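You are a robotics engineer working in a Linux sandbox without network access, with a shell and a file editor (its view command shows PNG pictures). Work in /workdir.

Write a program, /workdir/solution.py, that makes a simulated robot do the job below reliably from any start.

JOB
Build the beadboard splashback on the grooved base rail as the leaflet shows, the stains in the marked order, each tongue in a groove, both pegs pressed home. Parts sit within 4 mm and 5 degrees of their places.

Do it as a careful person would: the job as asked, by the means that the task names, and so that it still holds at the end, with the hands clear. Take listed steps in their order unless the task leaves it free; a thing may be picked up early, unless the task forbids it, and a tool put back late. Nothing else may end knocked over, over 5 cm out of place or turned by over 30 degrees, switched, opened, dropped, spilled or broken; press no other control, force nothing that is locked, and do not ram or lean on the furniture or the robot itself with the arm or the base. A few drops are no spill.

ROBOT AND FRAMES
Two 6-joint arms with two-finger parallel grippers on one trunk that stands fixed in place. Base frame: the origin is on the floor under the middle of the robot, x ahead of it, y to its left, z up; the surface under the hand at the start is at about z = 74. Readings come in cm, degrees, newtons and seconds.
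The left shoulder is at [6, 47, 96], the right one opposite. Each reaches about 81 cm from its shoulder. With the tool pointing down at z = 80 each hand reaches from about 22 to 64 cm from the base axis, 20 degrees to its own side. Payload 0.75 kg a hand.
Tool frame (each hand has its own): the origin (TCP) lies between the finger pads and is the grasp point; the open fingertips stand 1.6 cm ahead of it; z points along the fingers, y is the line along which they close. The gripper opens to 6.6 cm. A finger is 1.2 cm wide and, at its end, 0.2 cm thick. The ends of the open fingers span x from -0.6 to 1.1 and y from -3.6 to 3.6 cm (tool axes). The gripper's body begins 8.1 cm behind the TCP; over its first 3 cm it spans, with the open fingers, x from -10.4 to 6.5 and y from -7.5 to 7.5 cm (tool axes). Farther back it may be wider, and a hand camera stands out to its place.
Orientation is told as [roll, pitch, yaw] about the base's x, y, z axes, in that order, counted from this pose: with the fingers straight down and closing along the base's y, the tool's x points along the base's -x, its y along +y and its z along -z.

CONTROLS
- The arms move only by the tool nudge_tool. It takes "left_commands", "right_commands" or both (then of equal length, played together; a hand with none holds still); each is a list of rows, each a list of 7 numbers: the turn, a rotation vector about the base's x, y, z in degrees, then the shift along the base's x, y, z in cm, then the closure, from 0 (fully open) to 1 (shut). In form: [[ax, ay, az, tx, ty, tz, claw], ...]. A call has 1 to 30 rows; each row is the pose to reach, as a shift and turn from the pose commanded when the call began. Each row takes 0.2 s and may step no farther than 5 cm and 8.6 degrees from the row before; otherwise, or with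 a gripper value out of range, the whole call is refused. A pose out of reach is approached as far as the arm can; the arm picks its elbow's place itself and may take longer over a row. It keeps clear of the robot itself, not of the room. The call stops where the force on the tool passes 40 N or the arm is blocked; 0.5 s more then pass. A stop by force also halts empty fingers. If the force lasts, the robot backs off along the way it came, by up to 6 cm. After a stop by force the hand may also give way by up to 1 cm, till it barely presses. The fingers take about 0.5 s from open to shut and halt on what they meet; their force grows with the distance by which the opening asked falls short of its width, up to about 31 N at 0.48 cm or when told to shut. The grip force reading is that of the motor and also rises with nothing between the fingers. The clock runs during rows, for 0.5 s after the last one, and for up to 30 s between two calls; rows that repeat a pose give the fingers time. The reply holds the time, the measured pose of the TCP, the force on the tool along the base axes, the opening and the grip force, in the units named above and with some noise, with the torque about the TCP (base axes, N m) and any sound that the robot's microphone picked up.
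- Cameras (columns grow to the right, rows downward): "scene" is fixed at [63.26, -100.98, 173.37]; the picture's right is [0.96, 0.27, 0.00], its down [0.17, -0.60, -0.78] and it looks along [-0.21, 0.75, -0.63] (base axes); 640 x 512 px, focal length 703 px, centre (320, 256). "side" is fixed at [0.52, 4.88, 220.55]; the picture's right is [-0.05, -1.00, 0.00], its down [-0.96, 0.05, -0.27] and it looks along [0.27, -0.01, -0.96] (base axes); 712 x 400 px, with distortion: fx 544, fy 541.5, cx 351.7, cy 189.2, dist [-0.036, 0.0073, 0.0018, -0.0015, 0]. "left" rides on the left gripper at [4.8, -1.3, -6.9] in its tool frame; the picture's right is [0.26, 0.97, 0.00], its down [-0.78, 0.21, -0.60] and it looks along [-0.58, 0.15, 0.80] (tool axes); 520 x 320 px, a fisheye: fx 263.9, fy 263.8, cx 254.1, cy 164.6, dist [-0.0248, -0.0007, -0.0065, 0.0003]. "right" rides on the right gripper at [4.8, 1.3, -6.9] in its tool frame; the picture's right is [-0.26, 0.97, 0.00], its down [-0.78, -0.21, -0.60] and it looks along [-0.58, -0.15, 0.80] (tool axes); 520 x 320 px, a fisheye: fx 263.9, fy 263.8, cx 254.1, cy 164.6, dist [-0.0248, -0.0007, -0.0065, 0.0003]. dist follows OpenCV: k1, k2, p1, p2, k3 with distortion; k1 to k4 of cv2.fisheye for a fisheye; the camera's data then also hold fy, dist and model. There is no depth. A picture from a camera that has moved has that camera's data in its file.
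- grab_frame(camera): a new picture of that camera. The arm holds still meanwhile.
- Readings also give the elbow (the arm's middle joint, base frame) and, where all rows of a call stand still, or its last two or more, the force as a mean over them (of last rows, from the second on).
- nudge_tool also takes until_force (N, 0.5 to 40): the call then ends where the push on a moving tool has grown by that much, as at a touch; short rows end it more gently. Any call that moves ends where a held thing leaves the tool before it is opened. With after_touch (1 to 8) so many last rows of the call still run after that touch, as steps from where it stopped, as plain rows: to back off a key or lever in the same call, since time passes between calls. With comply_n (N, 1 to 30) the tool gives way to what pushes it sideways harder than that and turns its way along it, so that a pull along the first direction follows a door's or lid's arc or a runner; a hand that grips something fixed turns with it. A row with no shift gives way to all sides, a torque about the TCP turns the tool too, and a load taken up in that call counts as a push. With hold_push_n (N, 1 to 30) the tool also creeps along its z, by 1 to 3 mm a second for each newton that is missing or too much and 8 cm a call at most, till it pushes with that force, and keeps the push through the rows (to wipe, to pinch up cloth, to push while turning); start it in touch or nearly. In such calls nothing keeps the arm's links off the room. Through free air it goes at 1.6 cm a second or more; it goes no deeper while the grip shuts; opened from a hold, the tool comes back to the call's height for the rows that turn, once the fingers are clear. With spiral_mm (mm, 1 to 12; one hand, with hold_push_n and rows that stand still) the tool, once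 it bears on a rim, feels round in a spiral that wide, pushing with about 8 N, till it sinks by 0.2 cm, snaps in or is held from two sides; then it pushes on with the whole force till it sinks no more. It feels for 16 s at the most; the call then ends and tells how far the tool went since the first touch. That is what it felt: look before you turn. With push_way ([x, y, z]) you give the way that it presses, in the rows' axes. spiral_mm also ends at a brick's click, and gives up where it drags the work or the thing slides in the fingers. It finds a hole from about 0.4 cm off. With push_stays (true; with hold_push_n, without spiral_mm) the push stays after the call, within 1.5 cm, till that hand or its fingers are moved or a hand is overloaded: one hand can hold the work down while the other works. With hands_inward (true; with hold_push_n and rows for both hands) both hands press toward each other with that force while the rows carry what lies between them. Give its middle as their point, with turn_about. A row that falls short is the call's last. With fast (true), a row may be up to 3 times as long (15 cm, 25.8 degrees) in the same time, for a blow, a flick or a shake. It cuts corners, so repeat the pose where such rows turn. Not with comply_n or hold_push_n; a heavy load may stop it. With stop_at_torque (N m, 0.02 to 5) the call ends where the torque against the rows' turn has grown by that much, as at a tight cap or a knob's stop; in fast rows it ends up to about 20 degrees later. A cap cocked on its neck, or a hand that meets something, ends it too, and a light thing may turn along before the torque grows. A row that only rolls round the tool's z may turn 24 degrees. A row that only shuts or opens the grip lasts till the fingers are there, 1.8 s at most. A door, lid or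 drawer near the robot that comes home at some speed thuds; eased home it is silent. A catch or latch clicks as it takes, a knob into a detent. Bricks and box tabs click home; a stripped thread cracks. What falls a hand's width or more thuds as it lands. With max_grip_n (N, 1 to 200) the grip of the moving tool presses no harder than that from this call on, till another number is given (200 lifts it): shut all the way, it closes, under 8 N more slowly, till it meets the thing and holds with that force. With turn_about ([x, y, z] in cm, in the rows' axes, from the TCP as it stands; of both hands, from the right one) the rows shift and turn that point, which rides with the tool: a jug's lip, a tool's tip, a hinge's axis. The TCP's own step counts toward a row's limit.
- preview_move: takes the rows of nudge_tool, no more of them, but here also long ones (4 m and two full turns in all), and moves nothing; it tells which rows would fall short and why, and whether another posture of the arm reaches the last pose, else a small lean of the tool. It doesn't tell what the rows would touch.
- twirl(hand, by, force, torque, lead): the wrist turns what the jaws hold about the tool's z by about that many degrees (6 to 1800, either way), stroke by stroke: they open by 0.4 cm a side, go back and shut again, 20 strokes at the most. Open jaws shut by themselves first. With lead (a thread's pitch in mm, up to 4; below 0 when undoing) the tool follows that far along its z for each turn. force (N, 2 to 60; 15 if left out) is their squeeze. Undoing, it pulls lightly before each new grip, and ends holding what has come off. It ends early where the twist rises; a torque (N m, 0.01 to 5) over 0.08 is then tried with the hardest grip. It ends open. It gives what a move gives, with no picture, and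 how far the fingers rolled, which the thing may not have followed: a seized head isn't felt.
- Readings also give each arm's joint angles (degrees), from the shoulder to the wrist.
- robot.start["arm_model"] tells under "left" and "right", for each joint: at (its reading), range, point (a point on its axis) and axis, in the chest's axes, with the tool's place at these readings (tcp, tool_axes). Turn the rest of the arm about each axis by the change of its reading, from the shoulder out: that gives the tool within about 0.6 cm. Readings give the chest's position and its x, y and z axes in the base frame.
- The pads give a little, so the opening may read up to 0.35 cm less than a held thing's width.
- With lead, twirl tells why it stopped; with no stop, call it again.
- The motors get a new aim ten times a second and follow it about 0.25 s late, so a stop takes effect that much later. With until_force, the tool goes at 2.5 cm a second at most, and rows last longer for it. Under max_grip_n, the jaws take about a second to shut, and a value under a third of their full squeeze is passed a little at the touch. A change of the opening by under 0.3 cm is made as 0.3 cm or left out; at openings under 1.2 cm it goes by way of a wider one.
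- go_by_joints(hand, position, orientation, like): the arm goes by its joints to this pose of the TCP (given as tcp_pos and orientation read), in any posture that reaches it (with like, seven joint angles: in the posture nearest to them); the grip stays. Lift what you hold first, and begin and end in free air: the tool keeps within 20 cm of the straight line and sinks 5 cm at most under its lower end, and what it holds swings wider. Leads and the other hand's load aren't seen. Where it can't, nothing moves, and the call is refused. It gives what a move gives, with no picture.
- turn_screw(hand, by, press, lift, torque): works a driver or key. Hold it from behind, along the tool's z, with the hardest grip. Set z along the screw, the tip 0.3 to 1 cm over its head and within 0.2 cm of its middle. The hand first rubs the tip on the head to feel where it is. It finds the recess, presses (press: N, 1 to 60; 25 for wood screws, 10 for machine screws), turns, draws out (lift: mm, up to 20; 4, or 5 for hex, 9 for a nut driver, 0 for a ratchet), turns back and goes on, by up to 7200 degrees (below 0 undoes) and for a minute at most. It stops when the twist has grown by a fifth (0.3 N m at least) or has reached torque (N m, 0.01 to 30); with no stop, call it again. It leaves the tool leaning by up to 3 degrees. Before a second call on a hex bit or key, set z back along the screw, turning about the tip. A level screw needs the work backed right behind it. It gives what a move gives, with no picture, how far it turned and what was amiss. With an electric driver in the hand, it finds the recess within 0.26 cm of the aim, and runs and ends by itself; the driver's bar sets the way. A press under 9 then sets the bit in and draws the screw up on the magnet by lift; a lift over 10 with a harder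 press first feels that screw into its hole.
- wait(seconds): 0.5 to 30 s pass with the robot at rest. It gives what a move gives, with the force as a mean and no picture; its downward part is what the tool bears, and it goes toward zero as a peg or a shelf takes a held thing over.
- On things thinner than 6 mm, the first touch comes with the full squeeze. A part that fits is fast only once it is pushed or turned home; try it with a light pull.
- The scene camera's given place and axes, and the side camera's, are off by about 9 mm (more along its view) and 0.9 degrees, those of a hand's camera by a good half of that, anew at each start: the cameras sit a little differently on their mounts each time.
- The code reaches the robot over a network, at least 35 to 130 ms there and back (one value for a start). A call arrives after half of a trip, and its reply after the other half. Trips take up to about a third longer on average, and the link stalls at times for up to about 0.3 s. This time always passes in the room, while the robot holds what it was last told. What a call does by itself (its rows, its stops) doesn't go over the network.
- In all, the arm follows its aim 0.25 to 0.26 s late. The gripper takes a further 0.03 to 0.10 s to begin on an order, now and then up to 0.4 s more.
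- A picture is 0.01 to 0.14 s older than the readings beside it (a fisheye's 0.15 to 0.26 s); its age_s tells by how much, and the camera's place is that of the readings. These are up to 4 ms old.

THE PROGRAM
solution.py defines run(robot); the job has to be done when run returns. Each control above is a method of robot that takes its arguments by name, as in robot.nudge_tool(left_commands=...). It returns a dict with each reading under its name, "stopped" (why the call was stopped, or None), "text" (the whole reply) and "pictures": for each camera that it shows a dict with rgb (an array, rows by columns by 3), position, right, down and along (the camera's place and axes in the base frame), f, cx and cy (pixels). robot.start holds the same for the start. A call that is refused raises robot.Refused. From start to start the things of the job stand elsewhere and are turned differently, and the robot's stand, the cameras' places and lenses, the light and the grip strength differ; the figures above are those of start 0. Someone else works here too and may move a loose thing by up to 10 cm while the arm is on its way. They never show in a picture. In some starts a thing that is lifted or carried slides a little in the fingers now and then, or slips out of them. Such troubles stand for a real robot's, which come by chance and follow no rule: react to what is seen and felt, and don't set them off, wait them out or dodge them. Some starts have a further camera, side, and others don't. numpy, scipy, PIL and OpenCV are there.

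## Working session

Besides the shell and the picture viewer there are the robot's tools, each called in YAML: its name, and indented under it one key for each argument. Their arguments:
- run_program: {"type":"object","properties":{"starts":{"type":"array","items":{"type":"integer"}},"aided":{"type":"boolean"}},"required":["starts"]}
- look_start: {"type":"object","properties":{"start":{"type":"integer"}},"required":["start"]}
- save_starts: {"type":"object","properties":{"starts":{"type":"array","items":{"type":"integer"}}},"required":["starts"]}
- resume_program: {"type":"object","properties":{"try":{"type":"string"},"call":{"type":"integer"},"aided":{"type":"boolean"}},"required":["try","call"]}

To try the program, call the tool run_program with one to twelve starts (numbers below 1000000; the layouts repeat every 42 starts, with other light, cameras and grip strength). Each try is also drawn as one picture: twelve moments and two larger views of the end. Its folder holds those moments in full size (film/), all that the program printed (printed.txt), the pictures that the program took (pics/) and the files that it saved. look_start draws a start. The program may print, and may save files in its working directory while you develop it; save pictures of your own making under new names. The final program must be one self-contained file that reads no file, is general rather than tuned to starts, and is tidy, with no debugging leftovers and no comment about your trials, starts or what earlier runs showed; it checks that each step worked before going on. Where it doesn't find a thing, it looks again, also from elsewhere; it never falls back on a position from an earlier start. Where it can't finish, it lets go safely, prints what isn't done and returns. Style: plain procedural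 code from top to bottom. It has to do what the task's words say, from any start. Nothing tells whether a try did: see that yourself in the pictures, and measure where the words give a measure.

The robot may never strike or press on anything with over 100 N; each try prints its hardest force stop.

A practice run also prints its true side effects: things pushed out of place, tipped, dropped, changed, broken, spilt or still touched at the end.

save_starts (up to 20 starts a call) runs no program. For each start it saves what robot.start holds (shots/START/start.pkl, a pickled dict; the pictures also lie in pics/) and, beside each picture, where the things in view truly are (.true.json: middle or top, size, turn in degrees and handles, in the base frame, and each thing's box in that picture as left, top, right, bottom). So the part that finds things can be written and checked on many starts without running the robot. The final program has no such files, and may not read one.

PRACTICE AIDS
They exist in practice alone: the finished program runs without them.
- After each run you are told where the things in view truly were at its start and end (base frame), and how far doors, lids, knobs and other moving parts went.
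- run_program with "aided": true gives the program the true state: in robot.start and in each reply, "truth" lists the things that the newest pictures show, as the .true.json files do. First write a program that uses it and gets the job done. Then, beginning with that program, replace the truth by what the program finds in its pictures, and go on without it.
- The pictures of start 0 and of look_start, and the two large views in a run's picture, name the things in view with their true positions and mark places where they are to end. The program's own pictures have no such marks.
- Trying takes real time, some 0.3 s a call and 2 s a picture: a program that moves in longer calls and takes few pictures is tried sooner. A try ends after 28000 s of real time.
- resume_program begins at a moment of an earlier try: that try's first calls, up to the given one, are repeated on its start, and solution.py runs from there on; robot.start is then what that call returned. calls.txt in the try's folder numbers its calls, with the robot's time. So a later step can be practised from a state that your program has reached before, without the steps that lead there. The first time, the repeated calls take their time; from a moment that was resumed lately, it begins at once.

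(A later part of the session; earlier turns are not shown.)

View /workdir/v/m.png

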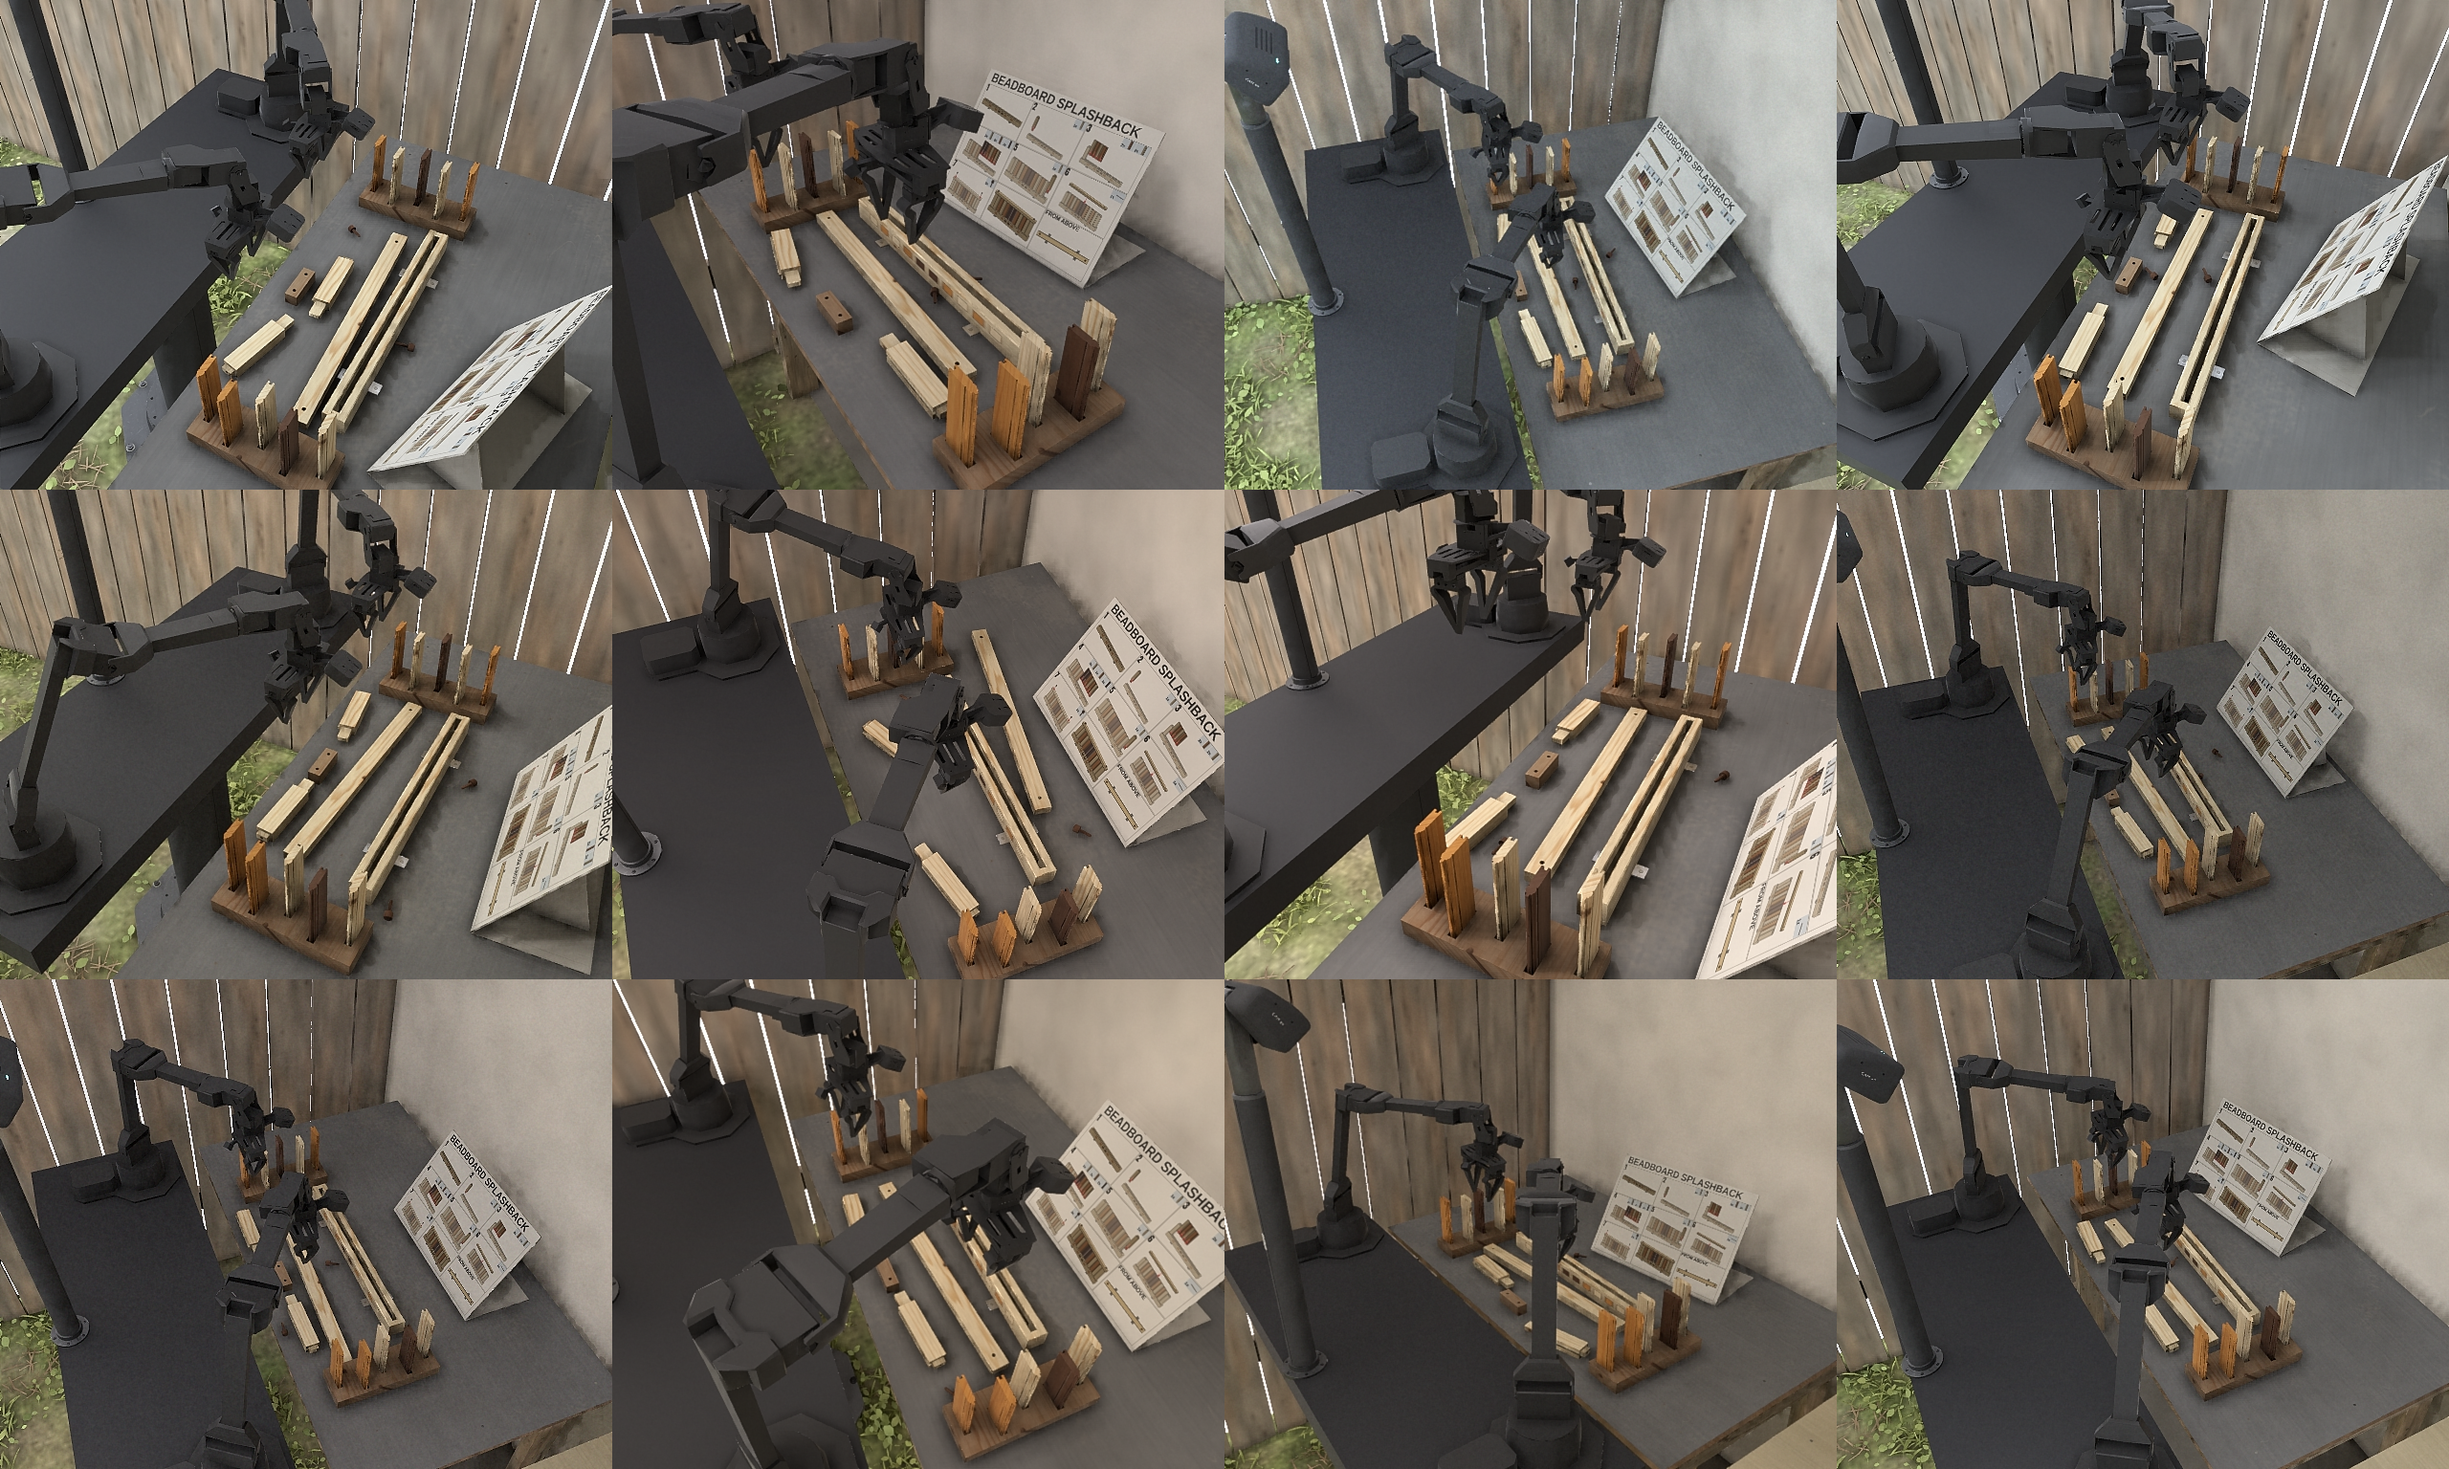

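save_starts:
  starts: [20,21,22,23,24,25,26,27,28,29,30,31,32,33,34,35,36,37,38,39]

```text
shots/20: start.pkl, pics/000_scene.true.json, pics/000_right.true.json, pics/000_left.true.json, pics/000_side.true.json
shots/21: start.pkl, pics/000_scene.true.json, pics/000_right.true.json, pics/000_left.true.json, pics/000_side.true.json
shots/22: start.pkl, pics/000_scene.true.json, pics/000_right.true.json, pics/000_left.true.json, pics/000_side.true.json
shots/23: start.pkl, pics/000_scene.true.json, pics/000_right.true.json, pics/000_left.true.json, pics/000_side.true.json
shots/24: start.pkl, pics/000_scene.true.json, pics/000_right.true.json, pics/000_left.true.json, pics/000_side.true.json
shots/25: start.pkl, pics/000_scene.true.json, pics/000_right.true.json, pics/000_left.true.json, pics/000_side.true.json
shots/26: start.pkl, pics/000_scene.true.json, pics/000_right.true.json, pics/000_left.true.json, pics/000_side.true.json
shots/27: start.pkl, pics/000_scene.true.json, pics/000_right.true.json, pics/000_left.true.json, pics/000_side.true.json
shots/28: start.pkl, pics/000_scene.true.json, pics/000_right.true.json, pics/000_left.true.json, pics/000_side.true.json
shots/29: start.pkl, pics/000_scene.true.json, pics/000_right.true.json, pics/000_left.true.json, pics/000_side.true.json
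shots/30: start.pkl, pics/000_scene.true.json, pics/000_right.true.json, pics/000_left.true.json, pics/000_side.true.json
shots/31: start.pkl, pics/000_scene.true.json, pics/000_right.true.json, pics/000_left.true.json, pics/000_side.true.json
shots/32: start.pkl, pics/000_scene.true.json, pics/000_right.true.json, pics/000_left.true.json, pics/000_side.true.json
shots/33: start.pkl, pics/000_scene.true.json, pics/000_right.true.json, pics/000_left.true.json, pics/000_side.true.json
shots/34: start.pkl, pics/000_scene.true.json, pics/000_right.true.json, pics/000_left.true.json, pics/000_side.true.json
shots/35: start.pkl, pics/000_scene.true.json, pics/000_right.true.json, pics/000_left.true.json, pics/000_side.true.json
shots/36: start.pkl, pics/000_scene.true.json, pics/000_right.true.json, pics/000_left.true.json, pics/000_side.true.json
shots/37: start.pkl, pics/000_scene.true.json, pics/000_right.true.json, pics/000_left.true.json, pics/000_side.true.json
shots/38: start.pkl, pics/000_scene.true.json, pics/000_right.true.json, pics/000_left.true.json, pics/000_side.true.json
shots/39: start.pkl, pics/000_scene.true.json, pics/000_right.true.json, pics/000_left.true.json, pics/000_side.true.json
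```

save_starts:
  starts: [40,41,42,43,44,45]

```text
shots/40: start.pkl, pics/000_scene.true.json, pics/000_right.true.json, pics/000_left.true.json, pics/000_side.true.json
shots/41: start.pkl, pics/000_scene.true.json, pics/000_right.true.json, pics/000_left.true.json, pics/000_side.true.json
shots/42: start.pkl, pics/000_scene.true.json, pics/000_right.true.json, pics/000_left.true.json, pics/000_side.true.json
shots/43: start.pkl, pics/000_scene.true.json, pics/000_right.true.json, pics/000_left.true.json, pics/000_side.true.json
shots/44: start.pkl, pics/000_scene.true.json, pics/000_right.true.json, pics/000_left.true.json, pics/000_side.true.json
shots/45: start.pkl, pics/000_scene.true.json, pics/000_right.true.json, pics/000_left.true.json, pics/000_side.true.json
```

look_start:
  start: 2

```text
t: 0.0
left_tcp_pos: [34.97, 4.59, 100.72]
left_orientation: [1.1, 0.8, -0.3]
left_contact_force: [0.1, -0.6, 0.0]
left_moment: [-0.03, -0.01, -0.02]
left_width: 6.61
left_grip_force: 0.0
left_joint angles: [55.7, 34.9, 0.0, 48.4, 0.1, 98.1, 55.3]
left_elbow: [18.4, 28.8, 117.2]
right_tcp_pos: [41.58, -28.82, 102.59]
right_orientation: [-0.6, 1.1, 0.2]
right_contact_force: [0.2, 0.4, 0.0]
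right_moment: [-0.02, -0.04, -0.01]
right_width: 6.61
right_grip_force: 0.1
right_joint angles: [27.1, 8.8, 0.0, 85.4, 0.0, 87.1, 26.8]
right_elbow: [15.3, -42.2, 124.7]
chest position: [0.01, 0.0, 96.0]
chest axes: [[1.0, 0.0, 0.0], [0.0, 1.0, 0.0], [0.0, 0.0, 1.0]]
pictures: runs/004_start2/pics/000_scene.png, runs/004_start2/pics/000_right.png, runs/004_start2/pics/000_left.png, runs/004_start2/pics/000_side.png
```

```bash
cd /workdir; python3 -c "
import json,glob,pickle
for s in range(20,46):
    th={}
    for f in glob.glob(f'shots/{s}/pics/*.true.json'):
        for t in json.load(open(f))['things']:
            th[(t['name'],tuple(t['centre']))]=t
    d=pickle.load(open(f'shots/{s}/start.pkl','rb'))
    b=sorted([t for t in th.values() if 'board' in t['name']],key=lambda t:(t['centre'][1]>0,t['centre'][0]))
    print('---',s,'side' in d['pictures'],d['pictures']['scene']['position'],''.join(t['name'][0] for t in b),b[0]['centre'],set(t['yaw'] for t in b))
    print('  ',' '.join(f\"{t['name'][:7]}{t['centre'][:2]},{t['yaw']:.0f}\" for t in sorted(th.values(),key=lambda t:t['name']) if 'board' not in t['name']))
"; ls; ls pics
```

```text
--- 20 True [ 78.15  59.34 171.5 ] hhbwbhbwbh [39.8, -25.5, 82.5] {-90.0}
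   cap rai[45.1, 9.8],90 grooved[37.7, -8.1],-9 locking[33.9, 37.0],145 locking[51.3, 25.7],154 tongued[38.4, 23.6],-179
--- 21 True [ 18.16 -77.   154.64] hhbwbhbwbh [34.8, -45.5, 82.5] {-90.0}
   cap rai[43.9, -10.6],-92 grooved[31.7, -31.4],10 locking[37.5, -9.7],128 locking[62.5, -33.9],111 tongued[35.6, 5.9],175
--- 22 True [ 82.23  54.18 152.67] hhbwbhbwbh [29.8, -40.5, 82.5] {-90.0}
   cap rai[62.1, -22.4],82 grooved[36.8, -20.9],-5 locking[56.1, 8.6],-139 locking[31.3, 12.6],45 tongued[38.5, -0.9],-158
--- 23 True [ 14.74 -55.47 169.18] hhbwbhbwbh [29.8, -40.5, 82.5] {-90.0}
   cap rai[35.3, -4.5],93 grooved[28.4, -19.4],0 locking[42.1, -15.0],172 locking[56.7, -14.4],156 tongued[26.8, 13.9],-179
--- 24 True [  6.59 -79.87 181.5 ] hhbwbhbwbh [39.8, -30.5, 82.5] {-90.0}
   cap rai[46.9, 5.6],-94 grooved[36.7, -15.1],-13 locking[66.9, 16.1],-107 locking[53.3, -12.8],177 tongued[36.7, 21.1],-180
--- 25 True [ 30.88  50.42 165.03] hhbwbhbwbh [34.8, -45.5, 82.5] {-90.0}
   cap rai[42.0, -10.2],-89 grooved[34.1, -27.4],3 locking[58.8, -14.5],123 locking[60.7, -2.8],-170 tongued[30.8, 7.1],176
--- 26 True [ 12.04 -39.75 168.25] hhbwbhbwbh [29.8, -25.5, 82.5] {-90.0}
   cap rai[62.1, 21.0],-91 grooved[33.6, -5.4],0 locking[53.4, 31.5],-169 locking[53.3, 25.8],-115 tongued[41.2, 19.1],-176
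--- 27 True [ 10.29 -61.39 156.61] hhbwbhbwbh [29.8, -30.5, 82.5] {-90.0}
   cap rai[42.0, 2.2],-93 grooved[30.6, -12.4],26 locking[37.1, 32.4],94 locking[63.7, 13.5],-42 tongued[29.4, 23.2],-177
--- 28 True [ 71.95 -78.36 146.32] hhbwbhbwbh [34.8, -40.5, 82.5] {-90.0}
   cap rai[39.9, -6.5],-93 grooved[32.4, -22.0],-7 locking[57.9, -17.1],146 locking[47.5, -6.3],135 tongued[31.7, 11.4],-170
--- 29 True [ 13.79 -63.95 165.25] hhbwbhbwbh [29.8, -40.5, 82.5] {-90.0}
   cap rai[35.8, -4.0],-85 grooved[27.5, -23.5],0 locking[43.8, 0.5],142 locking[60.5, -13.0],159 tongued[27.1, 9.7],180
--- 30 True [  72.94 -115.68  164.46] hhbwbhbwbh [34.8, -40.5, 82.5] {-90.0}
   cap rai[65.5, -24.6],-86 grooved[37.2, -20.3],27 locking[50.6, 10.4],143 locking[44.9, 14.8],145 tongued[31.4, 9.9],-171
--- 31 True [ 86.59 -44.35 158.27] hhbwbhbwbh [34.8, -30.5, 82.5] {-90.0}
   cap rai[39.6, 6.4],-92 grooved[31.5, -11.4],5 locking[64.5, 3.9],85 locking[48.2, 6.2],-174 tongued[32.2, 21.2],177
--- 32 True [  33.5  -129.59  193.57] hhbwbhbwbh [39.8, -25.5, 82.5] {-90.0}
   cap rai[48.6, 7.8],97 grooved[35.0, -6.0],-1 locking[68.4, 27.9],117 locking[34.1, 11.9],176 tongued[37.6, 28.5],-175
--- 33 True [-39.16 -93.75 211.46] hhbwbhbwbh [34.8, -35.5, 82.5] {-90.0}
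   cap rai[46.1, 1.9],95 grooved[32.4, -21.3],-1 locking[63.7, -12.4],-107 locking[38.1, -27.8],-130 tongued[33.2, 15.5],180
--- 34 True [ 13.52  62.41 158.48] hhbwbhbwbh [34.8, -30.5, 82.5] {-90.0}
   cap rai[41.3, 1.2],-85 grooved[31.2, -11.3],-2 locking[48.8, 26.3],18 locking[65.8, -10.4],36 tongued[31.2, 20.7],175
--- 35 True [-44.3  -80.68 211.93] hhbwbhbwbh [34.8, -30.5, 82.5] {-90.0}
   cap rai[40.8, 7.5],-89 grooved[34.1, -10.8],-2 locking[46.9, 13.7],114 locking[30.7, -23.3],107 tongued[31.3, 24.0],-175
--- 36 True [-19.49 -82.63 169.8 ] hhbwbhbwbh [34.8, -30.5, 82.5] {-90.0}
   cap rai[44.4, 2.6],-92 grooved[31.3, -13.7],4 locking[61.4, -1.4],109 locking[61.9, -11.5],175 tongued[35.1, 24.8],162
--- 37 True [ 26.4  -54.84 162.12] hhbwbhbwbh [34.8, -30.5, 82.5] {-90.0}
   cap rai[43.8, 3.0],-88 grooved[34.2, -16.4],10 locking[46.3, 32.5],0 locking[37.7, -3.6],62 tongued[32.3, 20.9],171
--- 38 True [ 85.55  37.64 168.08] hhbwbhbwbh [34.8, -30.5, 82.5] {-90.0}
   cap rai[43.7, 2.7],-100 grooved[33.0, -15.3],4 locking[58.0, 8.0],-17 locking[58.2, 13.9],2 tongued[31.4, 25.6],-177
--- 39 True [ 66.89 -81.56 147.77] hhbwbhbwbh [34.8, -40.5, 82.5] {-90.0}
   cap rai[44.6, -8.5],82 grooved[34.7, -22.4],0 locking[28.2, -4.2],82 locking[28.8, -27.0],117 tongued[32.1, 12.6],-167
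--- 40 True [-21.57 -62.53 183.37] hhbwbhbwbh [34.8, -30.5, 82.5] {-90.0}
   cap rai[40.2, 4.4],-87 grooved[31.1, -14.5],7 locking[47.4, 28.0],-169 locking[47.7, 0.5],-41 tongued[30.3, 23.8],177
--- 41 True [-33.79 -95.36 206.74] hhbwbhbwbh [29.8, -25.5, 82.5] {-90.0}
   cap rai[61.6, 22.2],86 grooved[35.4, -8.9],-12 locking[41.2, 33.8],120 locking[54.6, 17.5],17 tongued[31.5, 27.9],-153
--- 42 True [ 79.76 -49.77 165.  ] hhbwbhbwbh [29.8, -35.5, 82.5] {-90.0}
   cap rai[37.5, -1.0],-90 grooved[29.2, -17.0],-4 locking[45.2, 6.7],-68 locking[43.6, -13.2],171 tongued[29.9, 18.7],170
--- 43 True [ 71.26 -72.4  141.93] hhbwbhbwbh [34.8, -30.5, 82.5] {-90.0}
   cap rai[47.5, 1.6],-87 grooved[33.7, -13.1],-14 locking[59.0, 0.4],84 locking[36.3, 25.4],-135 tongued[39.2, 7.1],-177
--- 44 True [  -8.53 -119.98  207.53] hhbwbhbwbh [39.8, -45.5, 82.5] {-90.0}
   cap rai[49.5, -8.5],-92 grooved[42.8, -29.7],-1 locking[64.2, -15.7],-143 locking[55.6, -16.2],-18 tongued[37.7, 8.5],167
--- 45 True [  80.2  -100.88  160.21] hhbwbhbwbh [29.8, -35.5, 82.5] {-90.0}
   cap rai[36.9, 0.2],-88 grooved[28.5, -18.0],6 locking[43.7, -3.7],0 locking[56.9, 4.6],-141 tongued[28.9, 17.2],169
pics
runs
shots
start0
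v
```

View /workdir/runs/004_start2/pics/000_scene.png

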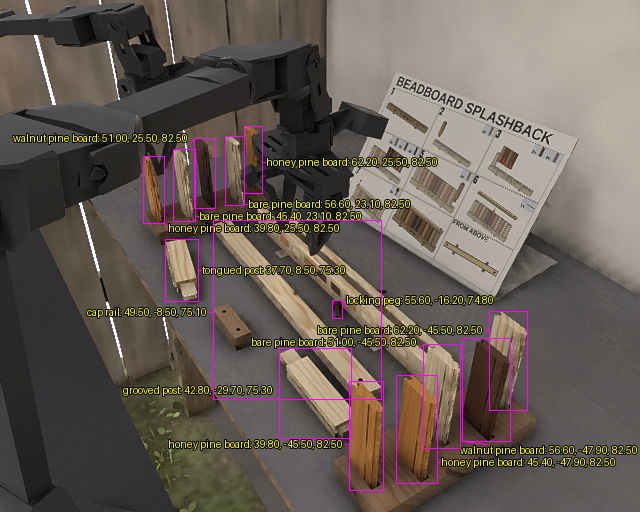

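```bash
cd /workdir; python3 -c "
import cv2,numpy as np
im=cv2.imread('/workdir/shots/2/pics/000_scene.png')[60:310,340:600]
cv2.imwrite('/workdir/v/m.png',cv2.resize(im,None,fx=5,fy=5,interpolation=cv2.INTER_CUBIC))
"
```

```text
(no output)
```

View /workdir/v/m.png

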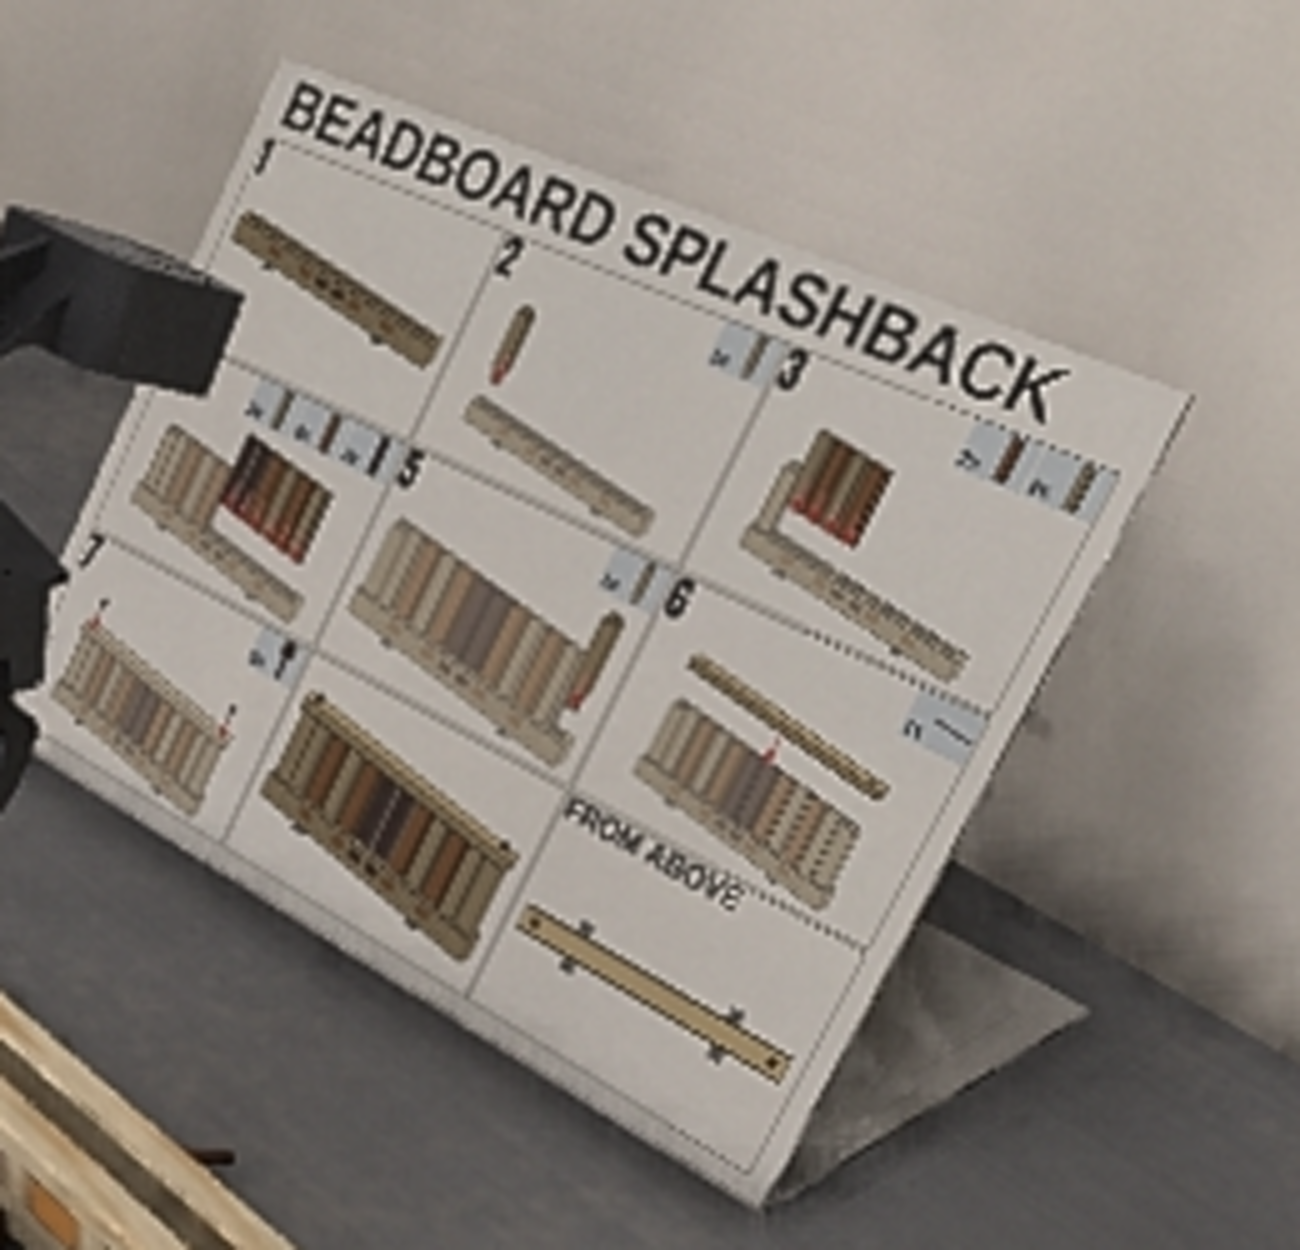

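```bash
mkdir -p /workdir/dev; cd /workdir; cat > dev/lib0.py <<'EOF'
import numpy as np, cv2, pickle, time
from scipy.spatial.transform import Rotation as Rot
R0=np.diag([-1.,1,-1])
def ori(r,p,y): return Rot.from_euler('xyz',[r,p,y],degrees=True).as_matrix()@R0
S={}
LOG=[]
def upd(r):
    S['r']=r
    LOG.append({k:v for k,v in r.items() if k not in('pictures',)})
    return r
def pose(h):
    r=S['r']; return np.array(r[h+'_tcp_pos'],float), ori(*r[h+'_orientation'])
def rows_to(h,p,R,claw,step=3.0,astep=7):
    p0,Rr=pose(h)
    d=np.array(p,float)-p0; rv=Rot.from_matrix(R@Rr.T).as_rotvec(degrees=True)
    n=int(max(1,np.ceil(np.linalg.norm(d)/step),np.ceil(np.linalg.norm(rv)/astep)))
    return [list(rv*(i+1)/n)+list(d*(i+1)/n)+[claw] for i in range(n)]
def go(robot,h,p,R,claw=0,it=1,**kw):
    for k in range(it):
        rows=rows_to(h,p,R,claw)
        r=upd(robot.nudge_tool(**{h+'_commands':[[float(v) for v in x] for x in rows]},**kw))
        print(h,'want',np.round(p,2),'got',r[h+'_tcp_pos'],r[h+'_orientation'],'F',r[h+'_contact_force'],r['stopped'],'t',r['t'],list(r.get('pictures',{})))
    return r
PICS=[]
def snap(robot,c,name):
    r=robot.grab_frame(camera=c)
    p=r['pictures'][c]
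    PICS.append((name,c,p,{k:v for k,v in S['r'].items() if k!='pictures'},{k:v for k,v in r.items() if k!='pictures'}))
    return p
def save():
    pickle.dump((PICS,LOG),open('data.pkl','wb'))
EOF
cat dev/lib0.py > solution.py; cat >> solution.py <<'EOF'
def run(robot):
    upd(robot.start)
    r=go(robot,'right',[30,-30,104],ori(0,0,0))
    print(r['text']); print({k:v for k,v in r.items() if k not in('text','pictures','truth')})
    views=[([42,18,92],(0,0,0)),([44,22,84],(0,0,0)),([51,22,84],(0,20,0)),([49,20,84],(0,0,90)),([49,20,84],(0,0,-60)),([43,10,83],(0,-15,0)),([43,0,83],(0,-15,0)),
      ([30,18,84],(0,0,0)),([32,22,82],(0,10,0)),([32,12,82],(0,10,0)),([30,10,82],(0,0,-80)),([30,2,82],(0,10,0)),([45,7,80],(0,10,0)),([38,22,82],(0,15,0)),([38,22,96],(0,0,0)),
      ([31,35,95],(0,15,0)),([42,35,95],(0,15,0)),([41,35,94],(0,0,90)),([41,35,94],(0,0,-90)),([41,25,98],(0,0,0)),([52,5,98],(0,-20,-20)),([58,5,96],(0,-20,-20)),([55,-5,92],(0,-20,-20))]
    for i,(p,o) in enumerate(views):
        go(robot,'left',p,ori(*o),it=2)
        snap(robot,'left',f'L{i}')
    print(PICS[-1][4])
    go(robot,'left',[30,30,104],ori(0,0,0))
    views=[([42,-18,96],(0,0,0)),([44,-22,84],(0,0,0)),([51,-22,84],(0,20,0)),([49,-20,84],(0,0,-90)),([43,-10,83],(0,-15,0)),
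      ([30,-18,84],(0,0,0)),([32,-21,82],(0,10,0)),([32,-12,82],(0,10,0)),([29,-9,82],(0,0,80)),([44,-13,80],(0,10,0)),([38,-22,96],(0,0,0)),
      ([31,-36,95],(0,15,0)),([42,-36,95],(0,15,0)),([41,-35,94],(0,0,90)),([41,-35,94],(0,0,-90))]
    for i,(p,o) in enumerate(views):
        go(robot,'right',p,ori(*o),it=2)
        snap(robot,'right',f'R{i}')
    save()
EOF
```

```text
(no output)
```

run_program:
  starts: [0]
  aided: true

```text
start 0: the program ran to its end; ended at 133 s after 116 calls; force stops 0; side effects: none; picture: runs/005_start0/film.png
truly, at the start (base frame, cm): bare pine board middle [46.6, 33.1, 82.5], turned -90.0 degrees; honey pine board middle [29.8, -35.5, 82.5], turned -90.0 degrees; bare pine board middle [52.2, -35.5, 82.5], turned -90.0 degrees; honey pine board middle [29.8, 35.5, 82.5], turned -90.0 degrees; walnut pine board middle [41.0, 35.5, 82.5], turned -90.0 degrees; walnut pine board middle [46.6, -37.9, 82.5], turned -90.0 degrees; honey pine board middle [35.4, -37.9, 82.5], turned -90.0 degrees; bare pine board middle [35.4, 33.1, 82.5], turned -90.0 degrees; honey pine board middle [52.2, 35.5, 82.5], turned -90.0 degrees; bare pine board middle [41.0, -35.5, 82.5], turned -90.0 degrees; tongued post middle [29.9, 18.7, 75.3], turned 170.0 degrees; grooved post middle [29.2, -17.0, 75.3], turned -4.0 degrees; cap rail middle [37.5, -1.0, 75.1], turned -90.0 degrees; locking peg middle [45.2, 6.7, 74.8], turned -68.0 degrees; locking peg middle [43.6, -13.2, 74.8], turned 171.0 degrees; leaflet middle [74.0, -3.1, 87.3], turned -110.0 degrees
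truly, at the end (base frame, cm): bare pine board middle [46.6, 33.1, 82.5], turned -90.0 degrees; honey pine board middle [29.8, -35.5, 82.5], turned -90.0 degrees; bare pine board middle [52.2, -35.5, 82.5], turned -90.0 degrees; honey pine board middle [29.8, 35.5, 82.5], turned -90.0 degrees; walnut pine board middle [41.0, 35.5, 82.5], turned -90.0 degrees; walnut pine board middle [46.6, -37.9, 82.5], turned -90.0 degrees; honey pine board middle [35.4, -37.9, 82.5], turned -90.0 degrees; bare pine board middle [35.4, 33.1, 82.5], turned -90.0 degrees; honey pine board middle [52.2, 35.5, 82.5], turned -90.0 degrees; bare pine board middle [41.0, -35.5, 82.5], turned -90.0 degrees; tongued post middle [29.9, 18.7, 75.3], turned 170.0 degrees; grooved post middle [29.2, -17.0, 75.3], turned -4.0 degrees; cap rail middle [37.5, -1.0, 75.1], turned -90.0 degrees; locking peg middle [45.2, 6.7, 74.8], turned -68.0 degrees; locking peg middle [43.6, -13.2, 74.8], turned 171.0 degrees
[ 49 -20  84] got [49.21, -20.15, 83.1] [-1.2, -2.0, -89.7] F [10.6, 6.5, -2.3] None t 91.7 []
right want [ 49 -20  84] got [48.96, -19.97, 84.05] [0.1, -0.4, -90.1] F [10.1, 6.8, -2.2] None t 92.5 []
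right want [ 43 -10  83] got [43.02, -10.14, 82.98] [0.2, -12.0, 0.0] F [6.0, 6.9, -2.6] None t 96.2 []
right want [ 43 -10  83] got [42.93, -9.93, 82.93] [-0.3, -14.8, 0.6] F [8.7, 8.8, -2.5] None t 97.1 []
right want [ 30 -18  84] got [30.34, -17.95, 84.93] [0.7, -1.1, -0.7] F [5.0, 5.1, -1.9] None t 99.1 []
right want [ 30 -18  84] got [30.04, -17.84, 84.74] [0.7, -0.6, -0.2] F [0.6, 1.3, 2.7] None t 99.9 []
right want [ 32 -21  82] got [31.35, -21.16, 81.71] [-0.2, 10.4, 0.3] F [-5.9, -4.9, 1.1] None t 101.1 []
right want [ 32 -21  82] got [31.88, -20.81, 81.99] [0.0, 10.1, 0.6] F [-6.7, -3.8, 2.0] None t 102.0 []
right want [ 32 -12  82] got [32.32, -12.48, 81.87] [-0.2, 9.8, -0.2] F [-5.2, -6.6, 1.1] None t 103.3 []
right want [ 32 -12  82] got [32.14, -11.99, 81.97] [-0.2, 10.3, -0.3] F [-5.1, -7.9, 1.1] None t 104.2 []
right want [29 -9 82] got [29.1, -8.79, 81.24] [1.7, 1.1, 79.7] F [5.6, 8.9, -2.9] None t 107.6 []
right want [29 -9 82] got [29.07, -8.97, 81.97] [0.1, -0.1, 80.4] F [6.2, 8.4, -2.2] None t 108.5 []
right want [ 44 -13  80] got [43.57, -12.88, 80.73] [-1.6, 9.2, 0.7] F [-9.2, -7.7, 1.2] None t 111.7 []
right want [ 44 -13  80] got [43.94, -12.92, 80.09] [-0.4, 9.9, -0.7] F [-7.8, -6.3, 2.1] None t 112.5 []
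right want [ 38 -22  96] got [38.33, -21.46, 95.57] [0.2, 0.4, 0.4] F [6.7, 6.8, 0.3] None t 114.8 []
right want [ 38 -22  96] got [37.91, -22.04, 96.04] [0.1, 0.0, 0.4] F [7.9, 5.8, 0.5] None t 115.6 []
right want [ 31 -36  95] got [31.34, -36.08, 95.37] [0.2, 14.3, -0.8] F [6.6, 2.7, -0.2] None t 117.7 []
right want [ 31 -36  95] got [31.02, -36.25, 95.24] [0.0, 15.1, -0.8] F [3.7, 1.7, 0.4] None t 118.5 []
right want [ 42 -36  95] got [41.48, -35.79, 94.79] [0.2, 15.5, 0.7] F [-7.9, -1.6, -1.1] None t 120.1 []
right want [ 42 -36  95] got [42.09, -36.05, 94.99] [-0.1, 15.1, 0.5] F [-7.3, -0.8, -0.8] None t 121.1 []
right want [ 41 -35  94] got [41.29, -35.15, 93.76] [2.2, -0.6, 89.5] F [7.9, 2.4, 0.4] None t 124.5 []
right want [ 41 -35  94] got [41.08, -35.05, 94.02] [0.0, -0.2, 90.0] F [8.7, 2.0, 0.3] None t 125.3 []
right want [ 41 -35  94] got [40.53, -34.74, 94.26] [-3.0, -1.1, -88.8] F [-6.9, -2.4, -1.7] None t 131.3 []
right want [ 41 -35  94] got [41.34, -34.97, 93.79] [-0.4, 0.2, -90.4] F [8.4, 2.8, -1.0] None t 132.3 []
```

```bash
cd /workdir; ls runs/005_start0 runs/005_start0/pics | head -40; head -c 6000 runs/005_start0/printed.txt; head -5 runs/005_start0/calls.txt
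cat > dev/sheet.py <<'EOF'
import pickle,cv2,numpy as np,sys
def sheet(ims,names,out,cols=2,sc=2.0):
    o=[]
    for im,n in zip(ims,names):
        im=cv2.resize(im,None,fx=sc,fy=sc,interpolation=cv2.INTER_CUBIC)
        cv2.putText(im,str(n),(5,22),0,0.7,(0,255,255),2); o.append(im)
    H=max(i.shape[0] for i in o);W=max(i.shape[1] for i in o)
    o=[cv2.copyMakeBorder(i,0,H-i.shape[0],0,W-i.shape[1],0) for i in o]
    while len(o)%cols: o.append(np.zeros_like(o[0]))
    cv2.imwrite(out,np.vstack([np.hstack(o[i:i+cols]) for i in range(0,len(o),cols)]))
if __name__=='__main__':
    P,L=pickle.load(open(sys.argv[1]+'/data.pkl','rb'))
    d={p[0]:p for p in P}; names=sys.argv[2].split(',')
    sheet([d[n][2]['rgb'][...,::-1].copy() for n in names],names,sys.argv[3] if len(sys.argv)>3 else '/workdir/v/m.png',int(sys.argv[4]) if len(sys.argv)>4 else 2,float(sys.argv[5]) if len(sys.argv)>5 else 1.8)
EOF
python3 dev/sheet.py runs/005_start0 L0,L1,L2,L3,L5,L6 v/a.png; python3 dev/sheet.py runs/005_start0 L7,L8,L9,L10,L11,L12 v/b.png
```

```text
runs/005_start0:
calls.txt
data.pkl
film
film.png
pics
printed.txt
solution.py

runs/005_start0/pics:
000_left.json
000_left.png
000_right.json
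000_right.png
000_scene.json
000_scene.png
000_side.json
000_side.png
004_left.json
004_left.png
008_left.json
008_left.png
011_left.json
011_left.png
015_left.json
015_left.png
019_left.json
019_left.png
022_left.json
022_left.png
026_left.json
026_left.png
029_left.json
029_left.png
033_left.json
033_left.png
036_left.json
036_left.png
040_left.json
040_left.png
right want [ 30 -30 104] got [30.21, -29.67, 104.39] [0.2, 0.1, -0.1] F [4.2, 4.8, 3.2] None t 2.0 []
t: 2.0
left_tcp_pos: [37.84, 17.58, 99.17]
left_orientation: [0.9, 1.0, -0.2]
left_contact_force: [-3.4, 1.8, -1.0]
left_moment: [-0.01, -0.07, 0.0]
left_width: 6.6
left_grip_force: 0.0
left_joint angles: [42.7, 16.2, 0.0, 81.5, 0.0, 83.7, 42.5]
left_elbow: [16.32, 37.4, 123.12]
right_tcp_pos: [30.21, -29.67, 104.39]
right_orientation: [0.2, 0.1, -0.1]
right_contact_force: [4.2, 4.8, 3.2]
right_moment: [-0.02, -0.13, -0.09]
right_width: 6.6
right_grip_force: 0.0
right_joint angles: [35.5, -11.5, 0.0, 105.7, 0.3, 85.8, 35.5]
right_elbow: [5.9, -47.11, 126.59]
right joints allow a turn about the tool's z of: [140.0, -210.0]
chest position: [-0.0, -0.01, 96.0]
chest axes: [[1.0, 0.0, 0.0], [0.0, 1.0, 0.0], [0.0, 0.0, 1.0]]
{'stopped': None, 't': 2.0, 'left_tcp_pos': [37.84, 17.58, 99.17], 'left_orientation': [0.9, 1.0, -0.2], 'left_contact_force': [-3.4, 1.8, -1.0], 'left_moment': [-0.01, -0.07, 0.0], 'left_width': 6.6, 'left_grip_force': 0.0, 'left_joint angles': [42.7, 16.2, 0.0, 81.5, 0.0, 83.7, 42.5], 'left_elbow': [16.32, 37.4, 123.12], 'right_tcp_pos': [30.21, -29.67, 104.39], 'right_orientation': [0.2, 0.1, -0.1], 'right_contact_force': [4.2, 4.8, 3.2], 'right_moment': [-0.02, -0.13, -0.09], 'right_width': 6.6, 'right_grip_force': 0.0, 'right_joint angles': [35.5, -11.5, 0.0, 105.7, 0.3, 85.8, 35.5], 'right_elbow':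 [5.9, -47.11, 126.59], "right joints allow a turn about the tool's z of": [140.0, -210.0], 'chest position': [-0.0, -0.01, 96.0], 'chest axes': [[1.0, 0.0, 0.0], [0.0, 1.0, 0.0], [0.0, 0.0, 1.0]]}
left want [42 18 92] got [42.02, 17.9, 92.58] [-0.4, -0.6, 0.1] F [0.4, -2.2, 2.4] None t 3.3 []
left want [42 18 92] got [42.01, 17.91, 91.92] [-0.2, -0.2, 0.1] F [-0.6, 0.2, 2.7] None t 4.2 []
left want [44 22 84] got [43.86, 22.17, 84.2] [-0.2, 0.1, 0.0] F [1.7, -1.7, 3.8] None t 5.8 []
left want [44 22 84] got [43.75, 22.38, 83.47] [0.6, 0.7, -0.1] F [-6.7, 5.1, 0.3] None t 6.6 []
left want [51 22 84] got [51.01, 21.62, 83.82] [0.1, 19.8, 0.6] F [-15.0, 6.5, 0.0] None t 8.2 []
left want [51 22 84] got [50.92, 21.79, 83.58] [0.2, 20.5, 0.0] F [-8.7, 3.7, -0.5] None t 9.1 []
left want [49 20 84] got [49.23, 20.33, 83.47] [0.9, -2.4, 89.2] F [11.1, -6.3, -3.0] None t 12.7 []
left want [49 20 84] got [48.91, 19.99, 83.98] [0.0, -0.3, 89.9] F [9.8, -6.0, -2.5] None t 13.5 []
left want [49 20 84] got [49.03, 20.21, 84.94] [-2.5, 2.5, -59.0] F [-9.9, 5.7, 0.3] None t 18.7 []
left want [49 20 84] got [49.05, 19.85, 83.19] [-0.4, 0.9, -60.2] F [11.3, -6.5, -2.4] None t 19.6 []
left want [43 10 83] got [42.81, 10.28, 83.29] [2.5, -15.5, -1.2] F [-3.4, 3.8, -1.4] None t 22.2 []
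left want [43 10 83] got [43.01, 9.64, 83.35] [0.1, -15.7, 0.0] F [-0.7, -1.1, -0.4] None t 23.0 []
left want [43  0 83] got [43.29, 0.29, 83.02] [0.1, -15.2, 0.1] F [-8.4, 12.2, 0.2] None t 24.6 []
left want [43  0 83] got [43.26, 0.13, 82.92] [0.0, -14.8, 0.4] F [-8.6, 15.3, 0.2] None t 25.5 []
left want [30 18 84] got [29.86, 17.48, 84.27] [-0.2, -0.2, -0.1] F [4.0, -7.5, -2.7] None t 27.9 []
left want [30 18 84] got [29.87, 17.97, 84.08] [-0.1, 0.0, 0.2] F [4.2, -6.1, -0.8] None t 28.7 []
left want [32 22 82] got [31.83, 22.38, 82.31] [-0.2, 9.8, 0.3] F [-5.9, 4.7, 0.4] None t 29.9 []
left want [32 22 82] got [31.96, 22.12, 81.95] [-0.1, 10.2, 0.0] F [-5.3, 4.4, 0.7] None t 30.8 []
left want [32 12 82] got [32.26, 12.06, 81.86] [0.2, 10.0, -0.5] F [-5.1, 7.6, 0.3] None t 32.4 []
left want [32 12 82] got [32.28, 11.78, 81.83] [-0.2, 9.8, 0.3] F [3.0, -2.4, 0.8] None t 33.2 []
left want [30 10 82] got [29.77, 10.04, 81.55] [-1.5, 1.2, -79.4] F [5.0, -8.0, -4.3] None t 36.4 []
left want [30 10 82] got [30.02, 9.96, 81.98] [0.0, 0.0, -80.3] F [6.2, -7.7, -3.2] None t 37.3 []
left want [30  2 82] got [30.09, 2.23, 82.32] [1.7, 9.0, -0.4] F [-5.5, 10.9, 2.0] None t 40.5 []
left want [30  2 82] got [29.87, 1.51, 82.36] [0.1, 9.5, 0.1] F [0.1, -0.7, 2.1] None t 41.3 []
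left want [45  7 80] got [44.76, 7.28, 79.47] [-0.1, 10.9, 0.5] F [-11.7, 11.5, 1.5] None t 43.3 []
left want [45  7 80] got [45.23, 7.07, 79.95] [-0.1, 10.1, 0.0] F [-12.8, 12.1, 2.0] None t 44.2 []
left want [38 22 82] got [37.98, 21.56, 81.94] [0.3, 15.1, -0.3] F [5.4, -3.9, -3.2] None t 46.3 []
left want [38 22 82] got [37.83, 21.97, 82.02] [-0.1, 15.1, -0.1] F [7.6, -6.4, -3.3] None t 47.1 []
left want [38 22 96] got [38.24, 22.27, 95.62] [0.2, 0.8, -0.4] F [-0.1, 1.9, -4.4] None t 48.9 []
left want [38 22 96] got [38.18, 21.82, 96.45] [-0.4, -1.0, 0.0] F [7.7, -5.3, 0.7] None t 49.8 []
left want [31 35 95] got [30.98, 34.71, 95.64] [-0.1, 14.5, 0.6] F [6.5, -3.4, -0.9] None t 51.8 []
left want [31 35 95] got [30.87, 35.09, 95.33] [-0.6, 14.8, -0.2] F [0.7, -0.8, 1.7] None t 52.6 []
left want [42 35 95] got [41.59, 35.06, 94.54] [-0.1, 15.6, -0.2] F [-8.1, 2.7, -1.6] None t 54.2 []
left want [42 35 95] got [42.06, 35.09, 95.0] [0.3, 15.3, -0.3] F [-9.2, 1.7, -1.3] None t 55.1 []
left want [41 35 94] got [41.41, 35.09, 93.72] [1.3, -1.9, 90.0] F [8.7, -2.5, -1.5] None t 58.8 []
left want [41 35 94] got [40.91, 34.79, 93.99] [-0.3, -0.1, 90.2] F [7.5, -3.7, -0.1] None t 59.6 []
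left want [41 35 94] got [40.68, 35.19, 94.13] [-1.3, -0.7, 154.9] F [-6.3, 2.4, -2.1] None t 62.5 []
left want [41 35 94] got [40.73, 35.29, 94.19] [-1.1, -0.7, 155.5] F [-5.4, 1.0, -2.0] None t 63.3 []
left want [41 25 98] got [41.28, 25.13, 97.94] [0.7, 2.5, 1.2] F [-8.0, 5.7, -1.9] None t 68.7 []
left want [41 25 98] got [41.29, 24.85, 97.67] [0.5, 0.6, 0.1] F [8.9, -4.7, 1.0] None t 69.6 []
left want [52  5 98] got [51.75, 5.18, 97.86] [-0.3, -19.9, -20.6] F [-12.8, 12.4, -4.3] None t 72.1 []
left want [52  5 98] got [52.13, 5.19, 97.91] [0.5, -20.1, -20.5] F [-12.6, 12.4, -3.8] None t 72.9 []
left want [58  5 96] got [53.41, 4.87, 97.04] [0.4, -19.7, -20.4] F [-2.9, 3.2, 0.4] None t 74.0 []
left want [58  5 96] got [53.75, 4.77, 96.17] [0.3, -19.8, -20.4] F [0.9, -0.9, 1 2.0 s nudge_tool
2 3.3 s nudge_tool
3 4.2 s nudge_tool
4 4.3 s grab_frame
5 5.8 s nudge_tool
```

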